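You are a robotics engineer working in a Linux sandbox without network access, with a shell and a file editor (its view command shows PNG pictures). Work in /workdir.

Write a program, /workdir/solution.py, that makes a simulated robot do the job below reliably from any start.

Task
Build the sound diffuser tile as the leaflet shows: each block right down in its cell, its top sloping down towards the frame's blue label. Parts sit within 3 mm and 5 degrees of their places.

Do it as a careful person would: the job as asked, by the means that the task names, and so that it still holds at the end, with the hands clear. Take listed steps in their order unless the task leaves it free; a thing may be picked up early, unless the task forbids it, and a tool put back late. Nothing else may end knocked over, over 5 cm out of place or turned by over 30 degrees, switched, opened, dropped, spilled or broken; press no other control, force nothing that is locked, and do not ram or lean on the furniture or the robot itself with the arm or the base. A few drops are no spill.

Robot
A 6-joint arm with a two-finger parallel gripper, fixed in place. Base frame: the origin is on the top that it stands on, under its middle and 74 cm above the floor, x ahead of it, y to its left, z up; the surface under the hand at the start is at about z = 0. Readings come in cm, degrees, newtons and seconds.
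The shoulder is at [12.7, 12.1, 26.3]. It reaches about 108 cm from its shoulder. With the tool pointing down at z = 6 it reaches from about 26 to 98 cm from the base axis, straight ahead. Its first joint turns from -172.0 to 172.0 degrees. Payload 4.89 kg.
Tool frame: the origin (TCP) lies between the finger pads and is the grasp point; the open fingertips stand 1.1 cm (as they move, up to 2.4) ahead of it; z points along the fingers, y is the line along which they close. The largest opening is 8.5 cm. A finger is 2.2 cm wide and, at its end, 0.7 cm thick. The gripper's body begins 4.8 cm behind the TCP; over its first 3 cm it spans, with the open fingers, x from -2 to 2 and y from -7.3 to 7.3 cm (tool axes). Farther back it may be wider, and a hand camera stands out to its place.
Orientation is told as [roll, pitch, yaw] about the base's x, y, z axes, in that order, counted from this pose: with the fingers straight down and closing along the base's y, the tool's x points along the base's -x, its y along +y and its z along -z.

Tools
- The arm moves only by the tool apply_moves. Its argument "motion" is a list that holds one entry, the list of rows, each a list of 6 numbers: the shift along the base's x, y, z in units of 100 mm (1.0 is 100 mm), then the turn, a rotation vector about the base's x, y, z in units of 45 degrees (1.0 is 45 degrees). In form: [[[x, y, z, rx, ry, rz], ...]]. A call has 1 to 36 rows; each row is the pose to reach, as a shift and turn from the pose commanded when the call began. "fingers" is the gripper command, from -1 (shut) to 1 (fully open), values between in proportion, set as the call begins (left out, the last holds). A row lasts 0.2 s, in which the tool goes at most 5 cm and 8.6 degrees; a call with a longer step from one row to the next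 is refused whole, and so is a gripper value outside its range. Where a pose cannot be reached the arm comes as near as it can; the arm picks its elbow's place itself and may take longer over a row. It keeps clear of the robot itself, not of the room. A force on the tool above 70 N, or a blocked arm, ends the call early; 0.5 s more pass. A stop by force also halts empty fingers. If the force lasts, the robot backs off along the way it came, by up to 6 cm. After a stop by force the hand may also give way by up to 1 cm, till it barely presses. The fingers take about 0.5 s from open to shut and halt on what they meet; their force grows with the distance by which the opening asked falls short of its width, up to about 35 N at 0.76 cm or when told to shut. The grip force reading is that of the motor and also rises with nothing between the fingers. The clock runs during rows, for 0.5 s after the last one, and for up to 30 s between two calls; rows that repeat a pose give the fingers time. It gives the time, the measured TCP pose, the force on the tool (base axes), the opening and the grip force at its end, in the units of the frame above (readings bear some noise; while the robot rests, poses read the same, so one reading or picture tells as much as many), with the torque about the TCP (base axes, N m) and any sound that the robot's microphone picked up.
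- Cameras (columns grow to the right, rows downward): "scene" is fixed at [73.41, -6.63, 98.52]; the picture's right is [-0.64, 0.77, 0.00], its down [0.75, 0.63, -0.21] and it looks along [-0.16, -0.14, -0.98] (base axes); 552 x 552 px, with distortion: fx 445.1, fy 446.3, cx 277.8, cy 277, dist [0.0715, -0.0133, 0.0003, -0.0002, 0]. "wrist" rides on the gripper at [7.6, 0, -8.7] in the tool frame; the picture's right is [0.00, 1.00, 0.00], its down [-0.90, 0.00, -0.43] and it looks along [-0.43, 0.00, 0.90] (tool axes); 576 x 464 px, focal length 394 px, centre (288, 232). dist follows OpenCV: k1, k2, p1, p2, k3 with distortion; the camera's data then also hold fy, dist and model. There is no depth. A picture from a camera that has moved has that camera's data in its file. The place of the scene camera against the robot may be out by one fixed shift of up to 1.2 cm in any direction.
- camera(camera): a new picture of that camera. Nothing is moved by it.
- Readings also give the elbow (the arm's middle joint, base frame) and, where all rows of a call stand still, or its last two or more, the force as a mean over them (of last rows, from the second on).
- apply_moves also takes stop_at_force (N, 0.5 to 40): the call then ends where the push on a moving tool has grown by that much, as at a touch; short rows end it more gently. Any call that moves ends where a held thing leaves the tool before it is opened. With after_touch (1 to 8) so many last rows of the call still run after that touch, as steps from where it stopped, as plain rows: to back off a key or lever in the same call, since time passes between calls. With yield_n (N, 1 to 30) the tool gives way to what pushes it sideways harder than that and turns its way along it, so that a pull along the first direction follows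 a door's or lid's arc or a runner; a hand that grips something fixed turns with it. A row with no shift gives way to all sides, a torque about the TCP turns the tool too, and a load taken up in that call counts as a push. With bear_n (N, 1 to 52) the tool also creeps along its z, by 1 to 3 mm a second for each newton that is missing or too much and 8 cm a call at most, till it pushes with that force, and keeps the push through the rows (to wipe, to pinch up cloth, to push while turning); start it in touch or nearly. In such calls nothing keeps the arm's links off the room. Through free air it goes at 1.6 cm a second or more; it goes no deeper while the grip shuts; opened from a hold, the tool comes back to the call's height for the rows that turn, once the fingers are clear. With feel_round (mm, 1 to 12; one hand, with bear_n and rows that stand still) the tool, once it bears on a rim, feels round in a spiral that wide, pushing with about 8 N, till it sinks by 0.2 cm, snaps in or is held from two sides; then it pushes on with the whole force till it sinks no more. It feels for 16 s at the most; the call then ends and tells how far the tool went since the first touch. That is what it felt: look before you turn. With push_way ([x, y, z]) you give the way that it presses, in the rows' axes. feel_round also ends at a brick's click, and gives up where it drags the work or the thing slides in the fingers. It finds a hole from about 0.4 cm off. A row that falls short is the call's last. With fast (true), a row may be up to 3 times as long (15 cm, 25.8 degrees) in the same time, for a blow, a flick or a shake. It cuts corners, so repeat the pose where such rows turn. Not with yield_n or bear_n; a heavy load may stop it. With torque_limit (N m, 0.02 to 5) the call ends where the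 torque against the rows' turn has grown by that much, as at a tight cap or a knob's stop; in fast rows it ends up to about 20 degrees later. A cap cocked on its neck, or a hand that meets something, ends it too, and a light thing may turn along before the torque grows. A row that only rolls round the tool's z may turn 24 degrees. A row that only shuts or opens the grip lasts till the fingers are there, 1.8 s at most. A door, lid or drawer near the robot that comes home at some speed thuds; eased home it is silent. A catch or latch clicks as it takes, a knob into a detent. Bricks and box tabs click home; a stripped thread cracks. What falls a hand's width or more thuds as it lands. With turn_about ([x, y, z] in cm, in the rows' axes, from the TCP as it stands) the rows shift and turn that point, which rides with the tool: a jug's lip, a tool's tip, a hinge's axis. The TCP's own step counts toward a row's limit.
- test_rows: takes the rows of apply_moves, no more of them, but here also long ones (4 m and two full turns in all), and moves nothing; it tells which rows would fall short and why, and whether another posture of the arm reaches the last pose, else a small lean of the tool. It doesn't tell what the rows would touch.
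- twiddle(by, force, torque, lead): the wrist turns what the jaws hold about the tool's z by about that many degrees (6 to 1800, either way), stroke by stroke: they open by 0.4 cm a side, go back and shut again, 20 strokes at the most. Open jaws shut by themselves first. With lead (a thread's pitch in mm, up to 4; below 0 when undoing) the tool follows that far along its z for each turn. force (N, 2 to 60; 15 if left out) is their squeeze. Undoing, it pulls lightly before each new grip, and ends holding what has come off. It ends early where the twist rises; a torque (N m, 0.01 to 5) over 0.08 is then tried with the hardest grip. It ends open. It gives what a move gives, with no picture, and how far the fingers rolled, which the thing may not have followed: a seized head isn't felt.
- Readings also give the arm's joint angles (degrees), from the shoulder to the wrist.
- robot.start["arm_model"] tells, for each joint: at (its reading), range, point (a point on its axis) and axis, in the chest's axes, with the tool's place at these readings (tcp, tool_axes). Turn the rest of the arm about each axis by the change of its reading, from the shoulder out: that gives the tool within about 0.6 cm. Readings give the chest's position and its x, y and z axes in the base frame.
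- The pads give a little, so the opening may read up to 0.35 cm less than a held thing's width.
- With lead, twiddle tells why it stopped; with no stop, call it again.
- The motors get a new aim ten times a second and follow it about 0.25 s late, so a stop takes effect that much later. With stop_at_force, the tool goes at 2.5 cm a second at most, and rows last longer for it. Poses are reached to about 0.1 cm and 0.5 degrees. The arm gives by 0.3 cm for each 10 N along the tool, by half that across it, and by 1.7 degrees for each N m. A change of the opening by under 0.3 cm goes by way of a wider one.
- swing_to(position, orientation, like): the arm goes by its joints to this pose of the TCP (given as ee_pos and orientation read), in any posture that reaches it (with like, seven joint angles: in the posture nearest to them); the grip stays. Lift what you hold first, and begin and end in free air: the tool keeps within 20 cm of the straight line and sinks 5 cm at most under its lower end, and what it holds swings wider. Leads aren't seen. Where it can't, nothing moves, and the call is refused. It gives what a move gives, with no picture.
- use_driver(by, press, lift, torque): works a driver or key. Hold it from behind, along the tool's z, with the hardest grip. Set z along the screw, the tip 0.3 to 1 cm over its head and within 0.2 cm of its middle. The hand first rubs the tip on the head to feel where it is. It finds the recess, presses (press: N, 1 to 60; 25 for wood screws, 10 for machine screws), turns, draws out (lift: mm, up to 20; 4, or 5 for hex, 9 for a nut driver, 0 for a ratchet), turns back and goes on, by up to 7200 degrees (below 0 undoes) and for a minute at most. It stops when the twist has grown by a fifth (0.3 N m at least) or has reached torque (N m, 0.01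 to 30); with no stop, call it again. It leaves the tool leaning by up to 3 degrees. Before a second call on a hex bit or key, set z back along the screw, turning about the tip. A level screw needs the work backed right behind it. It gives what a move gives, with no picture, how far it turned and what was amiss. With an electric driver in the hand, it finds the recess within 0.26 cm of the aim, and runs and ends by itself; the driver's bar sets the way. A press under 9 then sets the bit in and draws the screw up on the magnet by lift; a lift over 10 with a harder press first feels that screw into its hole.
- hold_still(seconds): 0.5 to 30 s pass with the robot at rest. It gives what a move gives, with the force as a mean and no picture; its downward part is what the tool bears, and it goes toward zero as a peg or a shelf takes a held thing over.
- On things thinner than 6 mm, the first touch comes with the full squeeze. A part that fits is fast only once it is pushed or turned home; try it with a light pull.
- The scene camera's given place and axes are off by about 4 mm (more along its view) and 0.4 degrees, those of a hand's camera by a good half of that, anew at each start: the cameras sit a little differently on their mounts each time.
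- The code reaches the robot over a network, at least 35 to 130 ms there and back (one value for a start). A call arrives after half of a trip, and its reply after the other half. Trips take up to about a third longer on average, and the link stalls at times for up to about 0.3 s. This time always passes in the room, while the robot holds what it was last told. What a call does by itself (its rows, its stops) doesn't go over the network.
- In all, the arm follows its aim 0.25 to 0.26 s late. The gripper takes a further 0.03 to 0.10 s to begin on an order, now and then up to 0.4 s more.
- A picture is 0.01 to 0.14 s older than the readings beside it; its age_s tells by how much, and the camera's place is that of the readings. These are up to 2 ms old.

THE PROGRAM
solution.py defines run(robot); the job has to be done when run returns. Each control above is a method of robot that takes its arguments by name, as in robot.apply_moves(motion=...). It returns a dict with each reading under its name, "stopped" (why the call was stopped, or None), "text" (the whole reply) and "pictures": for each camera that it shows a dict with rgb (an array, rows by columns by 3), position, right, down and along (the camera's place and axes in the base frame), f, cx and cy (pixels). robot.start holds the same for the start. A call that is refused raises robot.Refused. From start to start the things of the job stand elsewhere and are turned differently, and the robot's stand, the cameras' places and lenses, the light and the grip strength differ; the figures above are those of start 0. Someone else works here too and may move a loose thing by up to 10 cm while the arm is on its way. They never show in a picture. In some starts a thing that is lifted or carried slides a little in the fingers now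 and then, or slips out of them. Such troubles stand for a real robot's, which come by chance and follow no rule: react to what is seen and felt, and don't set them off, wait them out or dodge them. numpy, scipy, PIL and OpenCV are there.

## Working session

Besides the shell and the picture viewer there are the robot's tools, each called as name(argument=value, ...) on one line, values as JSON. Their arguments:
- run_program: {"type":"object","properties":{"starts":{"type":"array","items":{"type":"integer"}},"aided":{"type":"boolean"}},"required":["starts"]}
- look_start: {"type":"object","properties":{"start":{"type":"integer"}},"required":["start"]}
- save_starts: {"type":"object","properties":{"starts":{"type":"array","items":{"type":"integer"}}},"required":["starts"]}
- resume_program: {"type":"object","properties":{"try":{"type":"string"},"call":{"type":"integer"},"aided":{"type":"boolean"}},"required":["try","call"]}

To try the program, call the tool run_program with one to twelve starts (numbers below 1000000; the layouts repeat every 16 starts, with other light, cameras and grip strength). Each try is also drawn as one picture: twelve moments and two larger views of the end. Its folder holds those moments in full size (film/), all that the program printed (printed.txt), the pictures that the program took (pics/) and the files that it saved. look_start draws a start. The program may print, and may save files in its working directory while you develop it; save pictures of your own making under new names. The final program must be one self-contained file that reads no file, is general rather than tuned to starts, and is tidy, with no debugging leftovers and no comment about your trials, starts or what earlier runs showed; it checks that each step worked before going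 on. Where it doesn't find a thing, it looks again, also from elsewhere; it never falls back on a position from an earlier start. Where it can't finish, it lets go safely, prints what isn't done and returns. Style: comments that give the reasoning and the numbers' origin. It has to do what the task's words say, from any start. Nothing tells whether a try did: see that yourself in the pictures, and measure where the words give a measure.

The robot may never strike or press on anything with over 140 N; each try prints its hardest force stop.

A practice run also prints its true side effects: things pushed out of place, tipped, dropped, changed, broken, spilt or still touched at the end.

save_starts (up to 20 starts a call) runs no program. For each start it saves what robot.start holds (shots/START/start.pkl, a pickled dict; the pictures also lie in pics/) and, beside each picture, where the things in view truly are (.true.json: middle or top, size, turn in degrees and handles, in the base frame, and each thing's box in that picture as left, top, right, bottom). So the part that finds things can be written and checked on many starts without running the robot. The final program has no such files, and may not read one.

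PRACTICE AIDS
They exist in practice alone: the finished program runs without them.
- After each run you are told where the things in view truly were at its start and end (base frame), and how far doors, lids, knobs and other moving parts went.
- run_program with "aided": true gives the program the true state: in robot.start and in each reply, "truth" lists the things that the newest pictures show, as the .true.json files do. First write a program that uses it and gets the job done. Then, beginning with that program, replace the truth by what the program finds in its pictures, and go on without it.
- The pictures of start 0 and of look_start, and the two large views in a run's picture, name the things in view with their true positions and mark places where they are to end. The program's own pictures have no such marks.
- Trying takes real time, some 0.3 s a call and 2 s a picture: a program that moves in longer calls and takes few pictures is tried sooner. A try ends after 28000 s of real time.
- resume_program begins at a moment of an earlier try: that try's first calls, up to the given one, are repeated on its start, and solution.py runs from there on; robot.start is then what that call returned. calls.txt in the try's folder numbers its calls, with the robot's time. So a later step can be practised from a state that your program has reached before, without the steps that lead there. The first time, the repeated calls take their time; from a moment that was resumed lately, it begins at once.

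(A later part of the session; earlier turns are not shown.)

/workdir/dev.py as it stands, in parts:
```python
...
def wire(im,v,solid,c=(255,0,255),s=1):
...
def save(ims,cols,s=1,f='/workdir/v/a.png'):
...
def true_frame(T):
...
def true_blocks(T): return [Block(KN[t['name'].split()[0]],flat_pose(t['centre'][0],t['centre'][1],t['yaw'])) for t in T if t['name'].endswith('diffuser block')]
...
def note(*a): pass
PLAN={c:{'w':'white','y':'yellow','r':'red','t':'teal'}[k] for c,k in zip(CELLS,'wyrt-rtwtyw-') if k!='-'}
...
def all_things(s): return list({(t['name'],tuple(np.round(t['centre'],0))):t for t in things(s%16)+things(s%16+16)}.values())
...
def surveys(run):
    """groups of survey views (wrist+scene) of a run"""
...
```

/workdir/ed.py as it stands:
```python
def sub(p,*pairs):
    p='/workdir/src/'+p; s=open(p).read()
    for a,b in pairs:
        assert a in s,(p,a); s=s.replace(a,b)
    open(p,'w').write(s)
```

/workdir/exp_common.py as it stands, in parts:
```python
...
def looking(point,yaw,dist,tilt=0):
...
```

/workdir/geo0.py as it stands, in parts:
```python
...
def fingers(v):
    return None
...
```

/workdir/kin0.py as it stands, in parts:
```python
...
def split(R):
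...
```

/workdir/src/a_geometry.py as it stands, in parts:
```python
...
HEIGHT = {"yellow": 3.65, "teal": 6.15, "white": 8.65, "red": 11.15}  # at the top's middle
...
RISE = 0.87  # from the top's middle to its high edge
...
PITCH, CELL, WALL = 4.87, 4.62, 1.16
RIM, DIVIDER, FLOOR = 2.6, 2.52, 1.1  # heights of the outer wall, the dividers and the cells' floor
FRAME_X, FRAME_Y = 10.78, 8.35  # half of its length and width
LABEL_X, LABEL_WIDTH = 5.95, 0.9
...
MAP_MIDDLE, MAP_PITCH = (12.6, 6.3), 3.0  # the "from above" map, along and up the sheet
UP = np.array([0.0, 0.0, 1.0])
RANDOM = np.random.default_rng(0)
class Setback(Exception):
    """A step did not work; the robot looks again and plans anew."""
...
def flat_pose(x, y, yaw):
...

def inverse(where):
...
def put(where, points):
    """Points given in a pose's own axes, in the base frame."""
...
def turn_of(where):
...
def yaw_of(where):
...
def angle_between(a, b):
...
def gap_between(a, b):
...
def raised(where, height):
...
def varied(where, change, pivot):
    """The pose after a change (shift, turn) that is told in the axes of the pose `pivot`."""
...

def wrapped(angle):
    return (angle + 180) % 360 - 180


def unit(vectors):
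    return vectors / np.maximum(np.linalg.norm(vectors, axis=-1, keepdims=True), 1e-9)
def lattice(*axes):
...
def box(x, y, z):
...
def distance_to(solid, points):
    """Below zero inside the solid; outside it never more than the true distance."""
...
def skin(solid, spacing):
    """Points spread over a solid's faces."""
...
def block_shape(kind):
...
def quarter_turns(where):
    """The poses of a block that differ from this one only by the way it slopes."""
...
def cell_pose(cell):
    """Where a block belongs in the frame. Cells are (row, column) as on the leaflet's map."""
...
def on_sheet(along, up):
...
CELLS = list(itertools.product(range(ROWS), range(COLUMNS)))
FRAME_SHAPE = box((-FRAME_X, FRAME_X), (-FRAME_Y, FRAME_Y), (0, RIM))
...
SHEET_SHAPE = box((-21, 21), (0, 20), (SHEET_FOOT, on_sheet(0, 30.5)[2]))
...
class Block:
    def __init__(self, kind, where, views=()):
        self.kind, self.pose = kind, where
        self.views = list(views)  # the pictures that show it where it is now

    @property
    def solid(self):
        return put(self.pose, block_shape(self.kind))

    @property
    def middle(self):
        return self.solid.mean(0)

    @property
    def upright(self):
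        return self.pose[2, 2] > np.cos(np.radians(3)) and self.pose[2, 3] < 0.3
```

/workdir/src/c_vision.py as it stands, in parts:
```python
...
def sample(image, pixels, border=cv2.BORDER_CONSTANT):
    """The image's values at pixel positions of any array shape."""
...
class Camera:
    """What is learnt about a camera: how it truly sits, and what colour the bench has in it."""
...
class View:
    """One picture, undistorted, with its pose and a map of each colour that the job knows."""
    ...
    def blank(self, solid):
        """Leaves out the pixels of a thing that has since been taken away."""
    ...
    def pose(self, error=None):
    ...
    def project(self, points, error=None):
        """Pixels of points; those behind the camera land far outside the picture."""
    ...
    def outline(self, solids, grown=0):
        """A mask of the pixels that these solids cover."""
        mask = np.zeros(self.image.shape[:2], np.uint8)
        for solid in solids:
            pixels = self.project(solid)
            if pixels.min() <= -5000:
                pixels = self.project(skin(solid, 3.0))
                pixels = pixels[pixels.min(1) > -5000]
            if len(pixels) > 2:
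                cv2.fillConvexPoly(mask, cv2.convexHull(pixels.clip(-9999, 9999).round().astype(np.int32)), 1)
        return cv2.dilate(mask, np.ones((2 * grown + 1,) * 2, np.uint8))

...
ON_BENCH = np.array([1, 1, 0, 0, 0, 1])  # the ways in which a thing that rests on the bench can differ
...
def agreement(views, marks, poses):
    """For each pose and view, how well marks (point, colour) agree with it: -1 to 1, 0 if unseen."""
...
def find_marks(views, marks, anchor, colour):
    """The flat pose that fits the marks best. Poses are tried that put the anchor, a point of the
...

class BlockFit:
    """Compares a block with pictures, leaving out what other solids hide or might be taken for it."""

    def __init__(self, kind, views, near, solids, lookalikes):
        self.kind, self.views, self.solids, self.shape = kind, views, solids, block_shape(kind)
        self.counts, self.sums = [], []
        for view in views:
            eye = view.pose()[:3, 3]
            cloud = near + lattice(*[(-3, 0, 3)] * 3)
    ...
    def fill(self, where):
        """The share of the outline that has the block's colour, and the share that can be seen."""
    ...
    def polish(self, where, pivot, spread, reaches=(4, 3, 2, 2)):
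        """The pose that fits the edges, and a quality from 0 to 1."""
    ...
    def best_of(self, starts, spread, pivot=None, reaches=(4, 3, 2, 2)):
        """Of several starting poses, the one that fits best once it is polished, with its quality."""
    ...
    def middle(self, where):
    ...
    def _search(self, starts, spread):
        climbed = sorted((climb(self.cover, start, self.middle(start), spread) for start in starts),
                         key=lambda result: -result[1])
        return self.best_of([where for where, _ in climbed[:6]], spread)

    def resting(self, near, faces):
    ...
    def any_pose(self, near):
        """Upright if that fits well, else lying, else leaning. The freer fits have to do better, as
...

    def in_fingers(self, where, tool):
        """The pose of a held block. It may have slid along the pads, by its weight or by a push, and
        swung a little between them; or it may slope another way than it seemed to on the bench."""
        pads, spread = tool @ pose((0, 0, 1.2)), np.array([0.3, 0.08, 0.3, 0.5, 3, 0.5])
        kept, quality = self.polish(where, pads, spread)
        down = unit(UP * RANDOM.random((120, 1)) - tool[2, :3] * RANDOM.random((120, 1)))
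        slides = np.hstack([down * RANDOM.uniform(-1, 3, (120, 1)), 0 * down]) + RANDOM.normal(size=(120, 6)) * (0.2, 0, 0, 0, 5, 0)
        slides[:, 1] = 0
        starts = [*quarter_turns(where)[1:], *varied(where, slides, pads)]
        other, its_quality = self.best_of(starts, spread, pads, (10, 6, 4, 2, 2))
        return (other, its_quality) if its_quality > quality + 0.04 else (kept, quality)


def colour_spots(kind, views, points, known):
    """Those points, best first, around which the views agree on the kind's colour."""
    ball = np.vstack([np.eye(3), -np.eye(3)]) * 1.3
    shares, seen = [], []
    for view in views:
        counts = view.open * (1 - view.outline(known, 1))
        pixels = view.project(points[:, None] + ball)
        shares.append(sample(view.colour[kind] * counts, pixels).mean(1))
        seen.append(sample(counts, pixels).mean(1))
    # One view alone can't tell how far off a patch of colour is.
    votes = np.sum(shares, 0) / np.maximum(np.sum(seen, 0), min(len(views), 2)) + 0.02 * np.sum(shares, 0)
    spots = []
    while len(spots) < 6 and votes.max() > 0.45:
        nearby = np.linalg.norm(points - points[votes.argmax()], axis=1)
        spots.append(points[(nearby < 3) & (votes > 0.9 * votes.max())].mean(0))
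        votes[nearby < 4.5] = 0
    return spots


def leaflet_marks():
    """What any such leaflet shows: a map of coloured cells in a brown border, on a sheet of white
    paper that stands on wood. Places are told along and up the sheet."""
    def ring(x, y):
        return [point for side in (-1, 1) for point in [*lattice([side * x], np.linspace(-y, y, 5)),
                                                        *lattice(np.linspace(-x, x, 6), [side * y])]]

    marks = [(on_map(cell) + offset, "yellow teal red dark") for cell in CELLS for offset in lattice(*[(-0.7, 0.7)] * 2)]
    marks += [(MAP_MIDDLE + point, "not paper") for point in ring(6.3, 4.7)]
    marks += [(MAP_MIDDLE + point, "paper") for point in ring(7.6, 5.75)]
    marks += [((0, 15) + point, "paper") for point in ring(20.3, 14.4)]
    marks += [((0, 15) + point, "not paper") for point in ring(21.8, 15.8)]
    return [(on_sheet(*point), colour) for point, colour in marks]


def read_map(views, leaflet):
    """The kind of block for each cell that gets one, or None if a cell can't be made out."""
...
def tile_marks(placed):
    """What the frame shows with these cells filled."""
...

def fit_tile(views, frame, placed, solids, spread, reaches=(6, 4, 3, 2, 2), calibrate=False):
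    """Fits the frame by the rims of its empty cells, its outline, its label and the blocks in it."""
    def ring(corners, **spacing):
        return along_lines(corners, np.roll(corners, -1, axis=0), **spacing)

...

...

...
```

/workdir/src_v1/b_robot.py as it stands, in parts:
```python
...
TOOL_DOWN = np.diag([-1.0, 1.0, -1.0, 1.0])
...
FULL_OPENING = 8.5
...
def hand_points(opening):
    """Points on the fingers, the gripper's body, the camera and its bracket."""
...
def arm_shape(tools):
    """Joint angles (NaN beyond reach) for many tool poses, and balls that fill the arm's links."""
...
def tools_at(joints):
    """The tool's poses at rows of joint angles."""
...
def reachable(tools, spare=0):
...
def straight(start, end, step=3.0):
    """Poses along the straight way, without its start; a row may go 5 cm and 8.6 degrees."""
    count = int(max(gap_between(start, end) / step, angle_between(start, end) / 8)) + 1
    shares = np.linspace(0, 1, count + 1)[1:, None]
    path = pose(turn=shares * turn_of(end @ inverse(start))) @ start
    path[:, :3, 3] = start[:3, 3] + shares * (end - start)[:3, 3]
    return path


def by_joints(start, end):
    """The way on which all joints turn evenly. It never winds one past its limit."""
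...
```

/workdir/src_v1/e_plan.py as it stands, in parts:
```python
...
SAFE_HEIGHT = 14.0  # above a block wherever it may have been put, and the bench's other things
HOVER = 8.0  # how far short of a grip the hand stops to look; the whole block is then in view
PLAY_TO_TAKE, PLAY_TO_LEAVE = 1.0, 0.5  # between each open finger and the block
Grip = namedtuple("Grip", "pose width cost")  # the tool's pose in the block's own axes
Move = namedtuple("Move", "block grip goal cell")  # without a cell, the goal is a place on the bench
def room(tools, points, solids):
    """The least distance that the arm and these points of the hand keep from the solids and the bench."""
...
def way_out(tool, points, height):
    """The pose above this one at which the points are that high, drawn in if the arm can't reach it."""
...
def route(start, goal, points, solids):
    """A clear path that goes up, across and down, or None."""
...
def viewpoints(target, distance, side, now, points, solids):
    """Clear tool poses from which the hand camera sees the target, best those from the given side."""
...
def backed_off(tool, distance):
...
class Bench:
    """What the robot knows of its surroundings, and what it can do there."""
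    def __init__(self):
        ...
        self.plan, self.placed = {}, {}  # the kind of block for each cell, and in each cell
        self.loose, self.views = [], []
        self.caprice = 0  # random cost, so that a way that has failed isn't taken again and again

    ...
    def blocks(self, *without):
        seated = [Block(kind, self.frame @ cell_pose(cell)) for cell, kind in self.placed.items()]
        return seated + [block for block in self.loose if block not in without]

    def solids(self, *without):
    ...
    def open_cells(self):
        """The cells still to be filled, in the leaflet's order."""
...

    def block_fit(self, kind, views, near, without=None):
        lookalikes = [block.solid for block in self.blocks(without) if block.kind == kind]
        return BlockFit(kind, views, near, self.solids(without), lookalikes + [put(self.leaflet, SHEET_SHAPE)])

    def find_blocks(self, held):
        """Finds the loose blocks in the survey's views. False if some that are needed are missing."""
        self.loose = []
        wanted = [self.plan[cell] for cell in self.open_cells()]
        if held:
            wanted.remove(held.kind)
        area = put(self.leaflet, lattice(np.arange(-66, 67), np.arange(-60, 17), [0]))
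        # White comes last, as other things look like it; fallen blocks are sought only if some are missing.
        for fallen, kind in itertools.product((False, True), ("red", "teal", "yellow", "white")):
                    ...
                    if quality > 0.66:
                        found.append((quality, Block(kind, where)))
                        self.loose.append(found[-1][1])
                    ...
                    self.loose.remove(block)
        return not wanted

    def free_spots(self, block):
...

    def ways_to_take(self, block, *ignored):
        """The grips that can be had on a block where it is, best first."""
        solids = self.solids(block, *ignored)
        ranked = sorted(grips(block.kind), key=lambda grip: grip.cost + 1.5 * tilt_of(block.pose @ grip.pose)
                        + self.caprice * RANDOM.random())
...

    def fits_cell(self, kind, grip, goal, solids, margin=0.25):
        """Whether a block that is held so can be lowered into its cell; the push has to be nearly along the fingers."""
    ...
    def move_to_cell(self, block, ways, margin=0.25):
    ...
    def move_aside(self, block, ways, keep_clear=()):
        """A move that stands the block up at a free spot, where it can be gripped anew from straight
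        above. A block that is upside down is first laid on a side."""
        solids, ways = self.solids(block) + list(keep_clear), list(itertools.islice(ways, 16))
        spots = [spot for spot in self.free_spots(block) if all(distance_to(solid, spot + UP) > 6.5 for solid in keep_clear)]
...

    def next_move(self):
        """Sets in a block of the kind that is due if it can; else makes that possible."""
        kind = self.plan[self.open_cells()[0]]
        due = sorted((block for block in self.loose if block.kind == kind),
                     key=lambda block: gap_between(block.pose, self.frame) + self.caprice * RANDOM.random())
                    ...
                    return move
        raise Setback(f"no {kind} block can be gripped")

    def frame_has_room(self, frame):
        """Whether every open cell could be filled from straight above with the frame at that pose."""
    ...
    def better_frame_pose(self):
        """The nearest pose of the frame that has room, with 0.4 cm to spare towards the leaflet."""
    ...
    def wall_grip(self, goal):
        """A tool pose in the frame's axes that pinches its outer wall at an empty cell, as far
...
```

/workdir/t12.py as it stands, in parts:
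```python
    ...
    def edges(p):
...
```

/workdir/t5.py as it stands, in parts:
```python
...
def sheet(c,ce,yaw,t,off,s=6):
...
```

```bash
cd /workdir && python - <<'E'
from ed import sub
p='/workdir/src/c_vision.py'; s=open(p).read()
a=s.index('    def in_fingers('); b=s.index('def colour_spots')
s=s[:a]+'''    def in_fingers(self, where, tool):
        """The pose of a held block. It may have slid along the pads, by its weight or by a push, and
        swung a little. Its gloss spoils its colour from so close, so only edges guide the search."""
        pads, spread = tool @ pose((0, 0, 1.2)), np.array([0.3, 0.08, 0.3, 0.5, 3, 0.5])
        kept, quality = self.polish(where, pads, spread)
        slides = RANDOM.normal(size=(150, 6)) * (0.2, 0, 0, 0, 5, 0)
        ways = unit(UP * RANDOM.random((150, 1)) - tool[2, :3] * (1, 0, 1) * RANDOM.random((150, 1)))
        slides[:, :3] += ways * RANDOM.uniform(-1, 3, (150, 1))
        slid, its_quality = self.best_of(varied(where, slides, pads), spread, pads, (10, 6, 4, 2, 2))
        return (slid, its_quality) if its_quality > quality + 0.03 else (kept, quality)


'''+s[b:]
open(p,'w').write(s)
sub('c_vision.py',
('''        return self.best_of([where for where, _ in climbed[:6]], spread)
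''','''        return self.best_of([where for where, _ in climbed[:6]], spread, reaches=(6, 4, 3, 2, 2))
'''),
('''            if pixels.min() <= -5000:
                pixels = self.project(skin(solid, 3.0))
                pixels = pixels[pixels.min(1) > -5000]
''','''            if pixels.min() <= -5000 and len(solid) == 8:
                pixels = self.project(skin(solid, 3.0))
            pixels = pixels[pixels.min(1) > -5000]
'''),
('''def colour_spots(''','''def bench_top(views, leaflet):
    """Points of the bench, a centimetre apart: the convex hull of the largest patch of wood."""
    x, y = np.arange(-70, 71), np.arange(-62, 17)
    points = put(leaflet, lattice(x, y, [0]))
    wood = sum(sample(2 * view.colour["wood"] - view.open, view.project(points)) for view in views)
    wood = cv2.morphologyEx((wood > 0.3).astype(np.uint8).reshape(len(x), len(y)), cv2.MORPH_OPEN, np.ones((3, 3)))
    patches, _ = cv2.findContours(wood, cv2.RETR_EXTERNAL, cv2.CHAIN_APPROX_SIMPLE)
    if not patches:
        raise Setback("the bench can't be made out")
    return points[cv2.fillConvexPoly(0 * wood, cv2.convexHull(max(patches, key=cv2.contourArea)), 1).ravel() > 0]


def find_clutter(views, top, known):
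    """Boxes round whatever else stands on the bench: places where no view looks through to its wood."""
    points = top + 5 * UP  # shadows lie lower, and so do things that only the fingertips could meet
    hidden = seen = 0
    for view in views:
        counts = view.open * view.outline([top]) * (1 - view.outline(known, 4))
        hidden = hidden + sample(counts * (1 - view.colour["wood"]), view.project(points))
        seen = seen + sample(counts, view.project(points))
    squares, hits = np.unique(top[(seen > 1.9) & (hidden > 0.8 * seen), :2] // 3 * 3, axis=0, return_counts=True)
    return [box((x, x + 3), (y, y + 3), (0, 12)) for x, y in squares[hits > 1]]


def colour_spots('''))
sub('e_plan.py',
('''        self.loose, self.views = [], []
''','''        self.loose, self.clutter, self.views = [], [], []
'''),
('''    def find_blocks(self, held):
        """Finds the loose blocks in the survey's views. False if some that are needed are missing."""
        self.loose = []
        wanted = [self.plan[cell] for cell in self.open_cells()]
        if held:
            wanted.remove(held.kind)
        area = put(self.leaflet, lattice(np.arange(-66, 67), np.arange(-60, 17), [0]))
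''','''    def find_blocks(self):
        """Finds the loose blocks and the clutter in the survey's views. Gives the kinds still missing."""
        self.loose = []
        wanted = [self.plan[cell] for cell in self.open_cells()]
        area = bench_top(self.views, self.leaflet)
'''),
('found.append((quality, Block(kind, where)))','found.append((quality, Block(kind, where, self.views)))'),
('''        return not wanted
''','''        self.clutter = find_clutter(self.views, area, self.solids())
        return wanted
'''))
E
cat > t20.py <<'E'
exec(open('dev.py').read())
exec(open('dry.py').read().split('def play')[0].split('\n',1)[1])
ims=[]
for run in sys.argv[1:]:
    s=int(run.split('start')[1]); S=surveys(run)
    l=[l for l in open(f'runs/{run}/log.txt') if ' leaflet ' in l][0]; m=re.search(r'\[([^\]]*)\] (\S+)',l)
    for g in S[:1]+S[2:3]:
        B=Bench(); B.plan=dict(PLAN); B.leaflet=flat_pose(*np.array(m[1].split(),float),float(m[2])); B.frame=true_frame(all_things(s)); B.views=g; T=true_blocks(all_things(s))
        t=time.time(); miss=B.find_blocks()
        e=[]
        for b in B.loose:
            o=min(T,key=lambda o:gap_between(o.pose,b.pose)); e.append(f'{b.kind[0]}{gap_between(o.pose,b.pose):.1f}/{angle_between(o.pose,b.pose):.0f}')
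        print(run,miss,*e,len(B.clutter),f'{time.time()-t:.1f}s')
    for v in (g[0],g[3],g[4]):
        im=v.image.copy(); top=bench_top(g,B.leaflet); im[v.outline([top])==0]*=.5
        for c in B.clutter: wire(im,v,c*(1,1,.42),(0,255,0))
        for b in B.loose: wire(im,v,b.solid)
        ims.append(im)
save(ims,6,.55)
E
python t20.py 009_start2 011_start5 011_start6 011_start14 011_start3
```

```text
009_start2 [] r0.1/1 r0.1/1 t0.0/1 t0.1/0 y0.0/0 y0.1/88 w0.1/2 w0.1/0 w0.1/1 t0.3/177 0 4.0s
011_start6 [] r0.0/0 r0.0/1 t0.0/0 t0.1/0 t0.1/1 y0.0/1 y0.1/0 w0.1/1 w0.1/1 w0.2/0 12 3.1s
011_start6 ['white'] r1.1/3 r15.4/20 w15.9/10 t24.1/6 t12.3/123 t18.5/5 y16.8/21 y22.4/96 w15.7/173 12 32.3s
011_start14 [] r0.1/2 r0.1/1 t0.1/1 t0.1/1 t0.2/0 y0.1/1 y0.1/1 w0.1/0 w0.1/90 w0.1/0 28 3.0s
011_start3 [] r0.1/0 r0.1/1 t0.0/1 t0.1/0 t0.1/0 y0.1/0 y0.0/0 w0.1/1 w0.1/1 w0.1/0 5 3.2s
011_start3 [] r0.1/0 r0.1/0 t0.0/1 t0.1/1 t0.1/0 y7.1/92 y0.1/0 w0.1/0 w0.1/1 w0.1/0 13 3.2s
```

View /workdir/v/a.png

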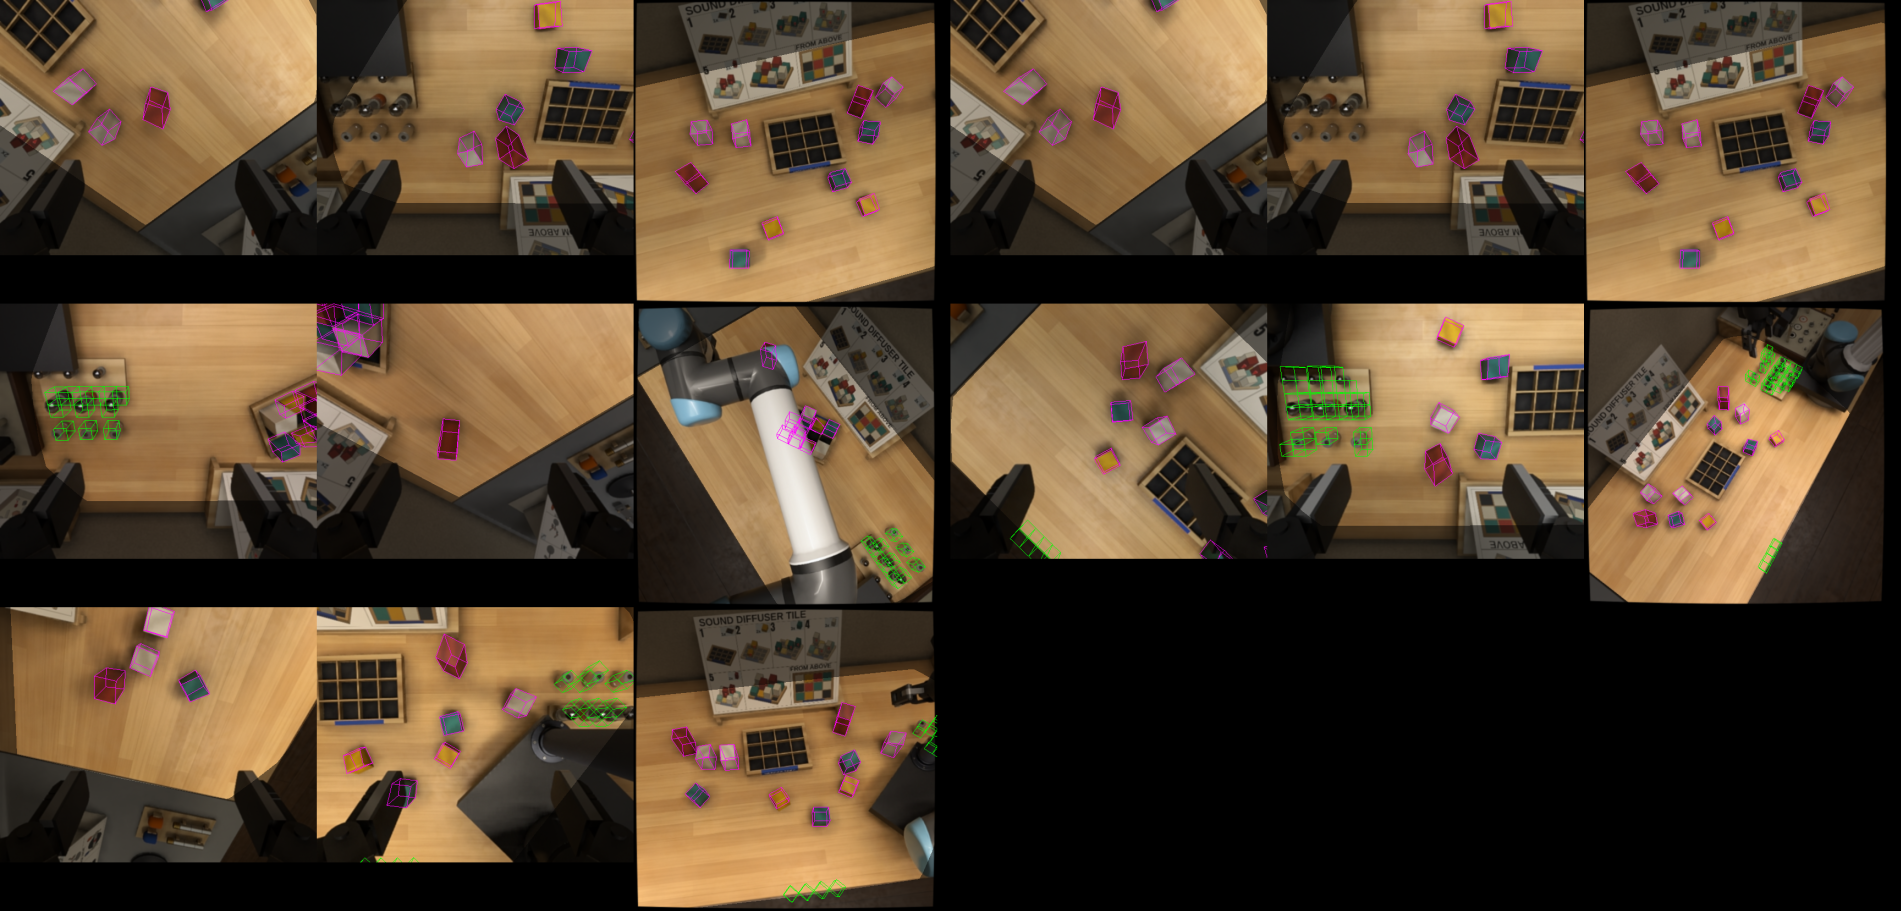

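```bash
cd /workdir && cat > src/d_arm.py <<'E'


# ---------------------------------------------------------------------------------------------
# Driving the robot.

class Arm:
    def __init__(self, robot):
        self.robot = robot
        self.cameras = {"scene": Camera(0.9), "wrist": Camera(0.3)}
        self._read(robot.start)
        self.squeezing = False
        # Rows count from the pose last commanded, which no reading gives. After a push it lies some
        # millimetres off the measured one, so it is taken as a running mean of readings in free air.
        self.aim, self.readings = self.tool, 1

    def _read(self, reply):
        turn = Rotation.from_euler("xyz", reply["orientation"], degrees=True).as_rotvec(degrees=True)
        self.tool = pose(reply["ee_pos"], turn) @ TOOL_DOWN
        self.opening = reply["gripper_width"]
        self.force = np.array(reply.get("mean force", reply["contact_force"]))
        self.reply = reply

    def follow(self, path, opening=None, **options):
        """Runs the tool through these poses and lets it settle. False if it didn't get there."""
        path = np.array([*path, path[-1]])
        if opening is not None:
            options["fingers"] = float(np.clip(2 * opening / FULL_OPENING - 1, -1, 1))
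            self.squeezing = opening == 0
        # Twenty rows turn by under 180 degrees, so their rotation vectors stay unambiguous.
        for part in np.array_split(path, (len(path) + 19) // 20):
            rows = np.hstack([(part - self.aim)[:, :3, 3] / 10, turn_of(part @ inverse(self.aim)) / 45])
            try:
                reply = self.robot.apply_moves(motion=[rows.tolist()], **options)
            except self.robot.Refused as refusal:
                raise Setback(f"a move was refused ({refusal})") from refusal
            self._read(reply)
            self.aim = part[-1]
            if reply["stopped"] or "bear_n" in options or gap_between(self.tool, self.aim) > 1.2:
                self.aim, self.readings = self.tool, 0
                return False
        if np.linalg.norm(self.force) < 2:
            self.readings += 1
            self.aim = between(self.aim, self.tool, 1 / self.readings)
        return True

    def go(self, goal, step=3.0, **options):
        return self.follow(straight(self.aim, goal, step), **options)

    def grip(self, opening):
        self.follow([self.aim], opening)

    def look(self, name="wrist"):
        reply = self.robot.camera(camera=name)
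        self._read(reply)
        return View(reply["pictures"][name], self.cameras[name], self.tool, self.opening, name == "wrist")
E
cat > src/f_job.py <<'E'


# ---------------------------------------------------------------------------------------------
# The job.

class Job:
    def __init__(self, robot):
        self.arm, self.bench = Arm(robot), Bench()
        self.held = None  # the block in the fingers, with its pose in the tool's axes
        self.width = 0  # of the grip on it
        self.taken_from = None
        self.sure = False  # whether the bench is known to be as it was last seen

    # Moving and looking.

    def hand(self):
        points = hand_points(round(self.arm.opening, 1))
        return np.vstack([points, skin(self.held.solid, 1.5)]) if self.held else points

    def lowest(self, tools):
        return put(tools, self.hand())[..., 2].min(-1)

    def travel(self, *goals):
        """Goes to the first of the goals to which there is a clear way. Down among the things it
        goes by feel, as someone may have moved one."""
        for goal in goals:
            path = route(self.arm.aim, goal, self.hand(), self.bench.solids())
            if path is not None:
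                high, low = np.split(path, [1 + np.flatnonzero(self.lowest(path) > SAFE_HEIGHT - 2)[-1]])
                if not self.arm.follow(high) or (len(low) and not self.arm.follow(low, stop_at_force=10)):
                    raise Setback("the arm was stopped on its way")
                return
        raise Setback("there is no clear way")

    def look_at(self, target, distance, side):
        """A view of the hand camera; the side is told in the leaflet's axes."""
        arm, bench = self.arm, self.bench
        options = viewpoints(target, distance, bench.leaflet[:3, :3] @ side, arm.aim, self.hand(), bench.solids())
        self.travel(*itertools.islice(options, 4))
        return arm.look()

    def find_frame(self, views):
        """Where the frame roughly is, by its colours."""
        frame, agrees = find_marks(views, tile_marks(self.bench.placed), (0, LABEL_WIDTH / 2 - FRAME_Y, RIM), "blue")
        return frame if agrees > 0.55 else None

    def fit_frame(self, views, hidden_by=(), reaches=(6, 4, 3, 2, 2), calibrate=False):
        """Where the frame exactly is, by its edges."""
        bench = self.bench
        solids = bench.furniture + [block.solid for block in bench.loose] + list(hidden_by)
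        frame, support = fit_tile(views, bench.frame, bench.placed, solids, ON_BENCH * (0.5, 0.5, 0, 0, 0, 2), reaches, calibrate)
        note("frame", support, (inverse(bench.frame) @ frame)[:2, 3], angle_between(frame, bench.frame))
        if support < 0.5:
            raise Setback("the frame is not where it was")
        bench.frame = frame

    def get_bearings(self):
        """Finds the leaflet and the frame in the scene camera's picture. The arm is drawn in and held
        high, where it is clear of whatever stands on the bench, and swung aside if it hides them."""
        arm, bench = self.arm, self.bench
        arm.go(way_out(arm.aim, self.hand(), 38), opening=FULL_OPENING)
        swing, views = arm_shape(arm.aim[None])[0][0, 0], []
        for aside in (0, 35, -35, 70, -70):
            lookout = tools_at(np.array([[np.clip(swing + aside, -95, 95), -24, 108, 84, 90, 0]]))[0]
            arm.follow(by_joints(arm.aim, lookout))
            views.append(arm.look("scene"))
            if aside:
                views.append(arm.look())
            bench.leaflet, agrees = find_leaflet(views)
            bench.frame = self.find_frame(views)
            note("bearings", aside, agrees, bench.frame is not None)
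            if agrees > 0.55 and bench.frame is not None:
                return
        raise Setback("the leaflet and the frame can't be found")

    def calibrate(self):
        """Views of the frame from several sides and distances tell how the hand camera truly sits."""
        bench = self.bench
        sides = ((34, (-0.4, -0.2, 1)), (30, (0, -0.6, 1)), (30, (0.4, 0, 1)), (25, (0, 0.15, 1)))
        views = [self.look_at(bench.frame[:3, 3] + RIM * UP, distance, side) for distance, side in sides]
        bench.frame = self.find_frame(views)
        if bench.frame is None:
            raise Setback("the frame is not where it was")
        self.fit_frame(views, reaches=(10, 6, 4, 3, 2, 2), calibrate=True)
        if min(tile_agreement([view], bench.frame, {}) for view in views) < 0.3:
            raise Setback("the frame was moved between two views")

    def read_leaflet(self):
        bench = self.bench
        for side in ((0, -0.9, 1), (-0.5, -1.2, 1), (0.5, -0.6, 1)):
            view = self.look_at(put(bench.leaflet, [on_sheet(5, 9)])[0], 42, side)
            leaflet, agrees = find_leaflet([view])
            plan = agrees > 0.55 and read_map([view], leaflet)
            note("leaflet", agrees, leaflet[:2, 3], yaw_of(leaflet), plan and "".join(plan.get(c, "-")[0] for c in CELLS))
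            if plan:
                bench.leaflet, bench.plan = leaflet, plan
                return
        raise Setback("the leaflet can't be read")

    def align_scene(self, views):
        """Puts the scene camera's place right by the frame, which the hand camera has measured."""
        bench, rough = self.bench, self.find_frame(views)
        if rough is not None and gap_between(rough, bench.frame) < 3.5:  # its place is good to 2.5 cm
            views[0].camera.error[:3] += (bench.frame - rough)[:3, 3] @ views[0].given[:3, :3]
            fit_tile(views, bench.frame, bench.placed, bench.furniture, np.zeros(6), (3, 2, 2), calibrate=True)
        note("cameras", self.arm.cameras["wrist"].error, views[0].camera.error)

    def survey(self):
        """Looks over the whole bench for the frame and the loose blocks; from other places too, if
        some are missing."""
        bench, close, far = self.bench, [], []
        for attempt in range(3):
            for x in sorted((-30, 30), key=lambda x: gap_between(bench.leaflet @ pose((x, 0, 0)), self.arm.aim)):
                for along in ([x, 0] if len(far) % 2 == 0 else [x]):
                    stray = RANDOM.uniform(-1, 1, (2, 3)) * (1, 1, 0) * min(attempt + bench.caprice / 20, 1)
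                    target = put(bench.leaflet, [(along * (1 + 0.25 * attempt), -19, 3) + 9 * stray[0]])[0]
                    close.append(self.look_at(target, 52, (0, -0.3, 1) + 0.5 * stray[1]))
                    if along:
                        far.append(self.arm.look("scene"))
            bench.views, bench.loose = close + far, []
            frame = self.find_frame(close)
            if frame is not None:
                bench.frame = frame
                self.fit_frame(close, reaches=(8, 6, 4, 3, 2, 2))
                self.align_scene(far)
                missing = bench.find_blocks()
                note("survey", missing, len(bench.clutter), [(b.kind[0], *b.middle.round(1), round(yaw_of(b.pose)), round(b.pose[2, 2], 2)) for b in bench.loose])
                if not missing or (attempt and bench.due not in missing):
                    return
        if frame is None:
            raise Setback("the frame can't be found")

    # Handling.

    def examine(self, block):
        """A close look at a block. False if it stands so differently that the grip must be planned
        anew. All views of it decide how it lies and slopes; the close one gives its exact place."""
        bench, view = self.bench, self.arm.look()
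        block.views.append(view)
        where, overall = bench.block_fit(block.kind, block.views, block.middle, block).any_pose(block.middle)
        fit = bench.block_fit(block.kind, [view], block.middle, block)
        where, quality = fit.polish(where, fit.middle(where), freedom(block.kind, where), (8, 4, 3, 2, 2))
        note("examine", block.kind, overall, quality, gap_between(where, block.pose), angle_between(where, block.pose), where[2, 2], where[2, 3])
        if min(overall, quality) < 0.62:
            raise Setback(f"a {block.kind} block is not where it was")
        as_planned = gap_between(where, block.pose) < 0.5 and angle_between(where, block.pose) < 5
        block.pose = where
        return as_planned

    def take(self, block, grip):
        arm, bench = self.arm, self.bench
        self.travel(backed_off(block.pose @ grip.pose, HOVER))
        if not self.examine(block):
            return
        tool = block.pose @ grip.pose
        arm.go(backed_off(tool, HOVER - 1), opening=grip.width + 2 * PLAY_TO_TAKE)
        if not arm.go(tool, 0.5, stop_at_force=6):
            raise Setback("the fingers met something")
        # Someone may have moved the block while the hand came down.
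        fit = bench.block_fit(block.kind, [arm.look()], block.middle, block)
        where, quality = fit.polish(block.pose, pose(block.middle), ON_BENCH * (0.3, 0.3, 0, 0, 0, 2), (8, 4, 3, 2, 2))
        note("before closing", quality, gap_between(where, block.pose), (arm.tool - tool)[:3, 3])
        if quality < 0.55:
            raise Setback(f"a {block.kind} block is not where it was")
        arm.grip(0)
        if abs(arm.opening - grip.width) > 0.5:
            raise Setback("the grip failed")
        bench.remove(block)
        self.held, self.width, self.taken_from = Block(block.kind, inverse(arm.tool) @ where), grip.width, where
        if not arm.go(raised(arm.aim, 3.5), 1.0):
            raise Setback("the block was lost in lifting it")

    @property
    def lost(self):
        return self.held is not None and abs(self.arm.opening - self.width) > 1.0

    def check_hold(self):
        """Measures how the block sits in the fingers. Gives the view."""
        view = self.arm.look()
        if self.lost:
            raise Setback("the block slipped out")
        where = view.tool @ self.held.pose
        found, quality = BlockFit(self.held.kind, [view], where[:3, 3], [], []).in_fingers(where, view.tool)
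        pads = view.tool @ pose((0, 0, 1.2)); note("hold", quality, (inverse(pads) @ found @ inverse(where) @ pads)[:3, 3], angle_between(found, where))
        if quality > 0.55:
            self.held.pose = inverse(view.tool) @ found
        elif self.sure:
            raise Setback("the block in the fingers can't be made out")
        return view

    def carried(self):
        """The held block, in the base frame."""
        return Block(self.held.kind, self.arm.tool @ self.held.pose)

    def current_grip(self):
        return Grip(inverse(self.held.pose), self.width, 0)

    def let_go(self, play):
        self.arm.grip(self.arm.opening + 2 * play)
        self.held = None
        self.arm.go(backed_off(self.arm.aim, HOVER), 1.5)

    def set_in(self, cell):
        """Lowers the held block into its cell. The cell is only 1.6 mm wider than the block, and the
        arm is good to about 1 mm, so where the block lands on the rim the hand feels round for the cell."""
        arm, bench, kind = self.arm, self.bench, self.held.kind
        tops = [FLOOR + HEIGHT[other] + RISE for at, other in bench.placed.items() if abs(np.subtract(at, cell)).max() < 2]
        above = max([RIM, *tops]) + 1.5 - FLOOR

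        def seat(height=0.0):
            return raised(bench.frame @ cell_pose(cell) @ inverse(self.held.pose), height)

        def proud():
            return self.carried().pose[2, 3] - FLOOR

        self.travel(seat(above))
        for _ in range(4):
            view = self.check_hold()
            self.fit_frame([view], [self.carried().solid])
            if not bench.fits_cell(kind, self.current_grip(), bench.frame @ cell_pose(cell), bench.solids(), 0):
                note('no fit', room(seat(), hand_points(5.5), bench.solids()), arm_shape(seat()[None])[0])
                return
            # Slowly over the last stretch, as a stop by force comes a quarter of a second late.
            start, rim = seat(above - 0.5), seat(RIM - FLOOR + 0.4)
            arm.follow([*straight(arm.aim, start, 0.5), start, *straight(start, rim, 0.5), *straight(rim, seat(-0.3), 0.25)], stop_at_force=5)
            note("  first", proud(), (inverse(bench.frame @ cell_pose(cell)) @ self.carried().pose)[:2, 3], arm.force)
            for feeling in ({}, {"feel_round": 4}):
                if 0.25 < proud() < RIM - FLOOR + 0.3 and not self.lost:
                    arm.follow([arm.aim] * 9, bear_n=12, push_way=[0, 0, -1], **feeling)
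                    note("  push", feeling, proud())
            note("in", cell, proud(), arm.force)
            if self.lost:
                raise Setback("the block slipped out")
            if proud() < 0.25:
                self.let_go(PLAY_TO_LEAVE)
                view = arm.look()
                self.fit_frame([view], [put(bench.frame @ cell_pose(cell), block_shape(kind))])
                if not bench.is_seated(cell, [view]):
                    raise Setback("the block doesn't sit right in its cell")
                bench.placed[cell] = kind
                return
            arm.go(raised(arm.aim, above - proud()), 1.0)
        raise Setback("the block doesn't go into its cell")

    def set_down(self, goal):
        """Lowers the held block till it touches the bench. Where it touches early, it has slid."""
        arm, kind = self.arm, self.held.kind
        self.travel(raised(goal @ inverse(self.held.pose), 4))
        for _ in range(3):
            self.check_hold()
            tool = goal @ inverse(self.held.pose)
            if room(tool, hand_points(self.width), []) < 0.1:
                return
            near = raised(tool, 0.8)
            arm.follow([*straight(arm.aim, near, 0.5), *straight(near, raised(tool, -0.5), 0.2)], stop_at_force=4)
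            note("down", gap_between(self.carried().pose, goal), arm.force)
            if self.lost:
                raise Setback("the block slipped out")
            if gap_between(self.carried().pose, goal) < 0.6:
                self.let_go(PLAY_TO_TAKE)
                self.bench.loose.append(Block(kind, goal))
                self.examine(self.bench.loose[-1])
                return
            arm.go(raised(arm.aim, 3), 1.0)
        raise Setback("the block doesn't reach the bench")

    def pull_frame(self):
        """Draws the frame out from the leaflet's riser by its wall, just as far as the hand needs."""
        arm, bench = self.arm, self.bench
        goal = bench.better_frame_pose()
        swept = put(straight(bench.frame, goal, 1.0), FRAME_SHAPE)
        note("pull", gap_between(goal, bench.frame), angle_between(goal, bench.frame))
        for block in bench.loose:
            if min(distance_to(solid, skin(block.solid, 1.0)).min() for solid in swept) < 0.6:
                move = bench.move_aside(block, bench.ways_to_take(block), swept)
                if not move:
                    raise Setback("a block is in the frame's way")
                self.carry_out(move)
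                return
        grip = bench.wall_grip(goal)
        self.travel(raised(bench.frame @ grip, HOVER))
        self.fit_frame([arm.look()])
        arm.go(raised(bench.frame @ grip, HOVER - 1), opening=3.0)
        if not arm.go(bench.frame @ grip, 0.5, stop_at_force=6):
            raise Setback("the fingers met something")
        self.fit_frame([arm.look()])
        arm.grip(0)
        pulled = abs(arm.opening - WALL) < 0.4 and arm.go(goal @ grip, 0.4, stop_at_force=20)
        self.let_go(0.8)
        if not pulled:
            raise Setback("the frame didn't come along")
        bench.frame = goal
        self.fit_frame([arm.look()], reaches=(12, 8, 4, 3, 2, 2))

    def carry_out(self, move):
        if not self.held:
            self.take(move.block, move.grip)
        if self.held and move.cell:
            self.set_in(move.cell)
        elif self.held:
            self.set_down(move.goal)

    def place_held(self):
        """Finds a place for a block that is still in the hand. After a setback that is the bench,
        so that it isn't carried about while the robot looks round."""
        bench = self.bench
        self.check_hold()
        block, ways = self.carried(), [self.current_grip()]
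        move = self.sure and block.kind == bench.due and bench.move_to_cell(block, ways, 0)
        self.carry_out(move or bench.move_aside(block, ways) or Move(block, ways[0], self.taken_from, None))

    def inspect(self):
        """A last look at the whole tile from two sides, which also takes the hand clear of it."""
        bench = self.bench
        views = [self.look_at(bench.frame[:3, 3] + 6 * UP, 30, side) for side in ((0.25, -0.1, 1), (-0.25, -0.1, 1))]
        self.fit_frame(views)
        for cell in list(bench.placed):
            if not bench.is_seated(cell, views):
                del bench.placed[cell]
                raise Setback("a block no longer sits right in its cell")

    def step(self):
        """Does the next thing that is needed. True when the tile is built."""
        bench = self.bench
        if self.held:
            self.place_held()
        elif not bench.plan:
            self.get_bearings()
            self.calibrate()
            self.read_leaflet()
        elif not self.sure:
            self.survey()
            self.sure = True
        elif not bench.open_cells():
            self.inspect()
            return True
        elif not bench.frame_has_room(bench.frame):
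            self.pull_frame()
        else:
            self.carry_out(bench.next_move())
        return False

    def back_away(self):
        """After a setback: frees the fingers unless they hold a block, and gets them up from the work."""
        arm = self.arm
        if self.held and not self.lost:
            arm.go(way_out(arm.aim, self.hand(), 4), 1.0)
            return
        self.held = None
        if self.lowest(arm.aim) < SAFE_HEIGHT:
            if arm.squeezing and arm.opening > 0.5:
                arm.grip(arm.opening + 2 * PLAY_TO_LEAVE)
            way = backed_off(arm.aim, np.arange(1, HOVER + 1))
            arm.follow([arm.aim, *way[reachable(way)]])
            arm.go(way_out(arm.aim, self.hand(), SAFE_HEIGHT))
        arm.grip(FULL_OPENING)

    def build(self):
        """Goes on as long as blocks keep getting into the tile. A block usually takes one step, and
        up to eight if it falls and has to be stood up again."""
        bench, steps, most = self.bench, 0, 0
        while steps < 36:
            steps += 1
            try:
                if self.step():
                    return True
            except Setback as reason:
                print(f"Looking again: {reason}.")
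                note("SETBACK", reason, self.arm.reply["stopped"], self.arm.tool[:3, 3], self.arm.reply["text"][:150] if "stopped on" in str(reason) else "")
                self.sure = False
                bench.caprice += 0 if self.lost else 10
                self.back_away()
            if len(bench.placed) > most:
                steps, most, bench.caprice = 0, len(bench.placed), 0
        return False

    def give_up(self):
        """Lowers a block that is still held till it touches, lets go and gets clear."""
        if self.held and not self.lost:
            self.arm.go(raised(self.arm.aim, -self.lowest(self.arm.aim)), 0.5, stop_at_force=4)
            self.let_go(PLAY_TO_LEAVE)
        self.back_away()


def run(robot):
    job = Job(robot)
    if job.build():
        print("The tile is built.")
        return
    job.give_up()
    bench = job.bench
    if not bench.plan:
        print("Not done: the leaflet wasn't read, so no block is set in.")
    for row, column in bench.open_cells():
        print(f"Not done: the {bench.plan[row, column]} block in row {row + 1}, column {column + 1} of the map.")
    if bench.plan and not bench.open_cells():
        print("Not done: the last check of the tile.")
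E
python - <<'E'
from ed import sub
sub('a_geometry.py',
('''def wrapped(angle):
    return (angle + 180) % 360 - 180


''','''def between(start, end, shares):
    """One pose or many on the straight way from one pose to another."""
    poses = pose(turn=np.multiply.outer(shares, turn_of(end @ inverse(start)))) @ start
    poses[..., :3, 3] = start[:3, 3] + np.multiply.outer(shares, (end - start)[:3, 3])
    return poses


'''),
('''
    @property
    def upright(self):
        return self.pose[2, 2] > np.cos(np.radians(3)) and self.pose[2, 3] < 0.3
''',''))
sub('b_robot.py',
('''    shares = np.linspace(0, 1, count + 1)[1:, None]
    path = pose(turn=shares * turn_of(end @ inverse(start))) @ start
    path[:, :3, 3] = start[:3, 3] + shares * (end - start)[:3, 3]
    return path
''','''    return between(start, end, np.linspace(0, 1, count + 1)[1:])
'''))
sub('c_vision.py',
('''class BlockFit:''','''def freedom(kind, where):
    """How a fit may vary a block's pose: one that lies flat on the bench stays so."""
    flat = np.sort(abs(put(where, block_shape(kind))[:, 2]))[3] < 0.05
    return np.array([0.3, 0.3, 0.3, 3, 3, 3]) * (ON_BENCH if flat else 1)


class BlockFit:'''),
('''    squares, hits = np.unique(top[(seen > 1.9) & (hidden > 0.8 * seen), :2] // 3 * 3, axis=0, return_counts=True)
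''','''    apart = np.all([distance_to(solid, top + UP) > 2.5 for solid in known], 0)
    squares, hits = np.unique(top[apart & (hidden > np.maximum(0.8 * seen, 0.8)), :2] // 3 * 3, axis=0, return_counts=True)
'''),
('''def leaflet_marks():
    """What any such leaflet shows: a map of coloured cells in a brown border, on a sheet of white
    paper that stands on wood. Places are told along and up the sheet."""''','''def find_leaflet(views):
    """Looks for what any such leaflet shows: a map of coloured cells in a brown border, on a sheet
    of white paper that stands on wood. Places are told along and up the sheet."""'''),
('''    return [(on_sheet(*point), colour) for point, colour in marks]
''','''    marks = [(on_sheet(*point), colour) for point, colour in marks]
    return find_marks(views, marks, on_sheet(*MAP_MIDDLE), "yellow teal red")
'''),
('''def fit_tile(''','''def tile_agreement(views, frame, placed):
    return agreement(views, tile_marks(placed), frame[None]).max()


def fit_tile('''))
sub('e_plan.py',
('''    def block_fit(self, kind, views, near, without=None):
        lookalikes = [block.solid for block in self.blocks(without) if block.kind == kind]
        return BlockFit(kind, views, near, self.solids(without), lookalikes + [put(self.leaflet, SHEET_SHAPE)])
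''','''    @property
    def due(self):
        return self.plan[self.open_cells()[0]]

    def remove(self, block):
        self.loose.remove(block)
        for view in self.views:
            view.blank(block.solid)

    def block_fit(self, kind, views, near, without=None):
        lookalikes = [block.solid for block in self.blocks(without) if block.kind == kind]
        return BlockFit(kind, views, near, self.solids(without), lookalikes + [put(self.leaflet, SHEET_SHAPE)])

    def is_seated(self, cell, views):
        """Whether the views show the cell's block within the task's 3 mm and 5 degrees of its place.
        A block that is counted as placed stays so where taller ones hide it."""
        seat, kind = self.frame @ cell_pose(cell), self.plan[cell]
        fit = self.block_fit(kind, views, Block(kind, seat).middle, cell)
        where, quality = fit.best_of(quarter_turns(seat), np.array([0.05, 0.05, 0.3, 2, 2, 1]), seat)
        note("seat", cell, quality, fit.fill(seat), (inverse(seat) @ where)[:3, 3], angle_between(where, seat), np.array([fit.polish(t, seat, np.array([0.05, 0.05, 0.3, 2, 2, 1]))[1] for t in quarter_turns(seat)]))
        if cell in self.placed and fit.fill(seat)[1] < 0.5:
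            return True
        return quality > 0.6 and gap_between(where, seat) < 0.3 and angle_between(where, seat) < 5
'''),
('''        seated = [Block(kind, self.frame @ cell_pose(cell)) for cell, kind in self.placed.items()]
''','''        """All blocks but these loose ones and the ones in these cells."""
        seated = [Block(kind, self.frame @ cell_pose(cell)) for cell, kind in self.placed.items() if cell not in without]
'''),
('''        self.loose = []
        wanted =''','''        self.loose = []
        for cell in self.open_cells():
            if self.plan[cell] == self.due and self.is_seated(cell, self.views):
                self.placed[cell] = self.plan[cell]
        wanted ='''),
('''        solids = self.solids(block, *ignored)
''','''        solids = self.solids(block) + self.clutter
'''),
('def ways_to_take(self, block, *ignored):','def ways_to_take(self, block):'),
('solids, ways = self.solids(block) + list(keep_clear),','solids, ways = self.solids(block) + self.clutter + list(keep_clear),'),
('''        kind = self.plan[self.open_cells()[0]]
''','''        kind = self.due
'''),
('''        raise Setback(f"no {kind} block can be gripped")
''','''        if due and self.clutter:  # its boxes are coarse, and the hand comes down by feel
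            self.clutter = []
            return self.next_move()
        raise Setback(f"no {kind} block can be gripped")
'''))
E
grep -n "wrapped\|upright" src/*.py; sed -i 's/^def note.*/def note(*a): pass/' dev.py; python t20.py 009_start2 011_start14 011_start3
```

```text
src/a_geometry.py:186:    """The block lying on each of its faces with its middle over the origin; upright comes first."""
009_start2 [] r0.1/1 r0.1/1 t0.0/1 t0.1/0 y0.0/0 y0.1/88 w0.1/2 w0.1/0 w0.1/1 t0.3/177 18 4.4s
011_start14 [] r0.1/2 r0.1/1 t0.1/1 t0.1/1 t0.2/0 y0.1/1 y0.1/1 w0.1/0 w0.1/90 w0.1/0 35 3.7s
011_start3 [] r0.1/0 r0.1/1 t0.0/1 t0.1/0 t0.1/0 y0.1/0 y0.0/0 w0.1/1 w0.1/1 w0.1/0 8 3.8s
011_start3 [] r0.1/0 r0.1/0 t0.0/1 t0.1/1 t0.1/0 y7.1/92 y0.1/0 w0.1/0 w0.1/1 w0.1/0 25 3.8s
```

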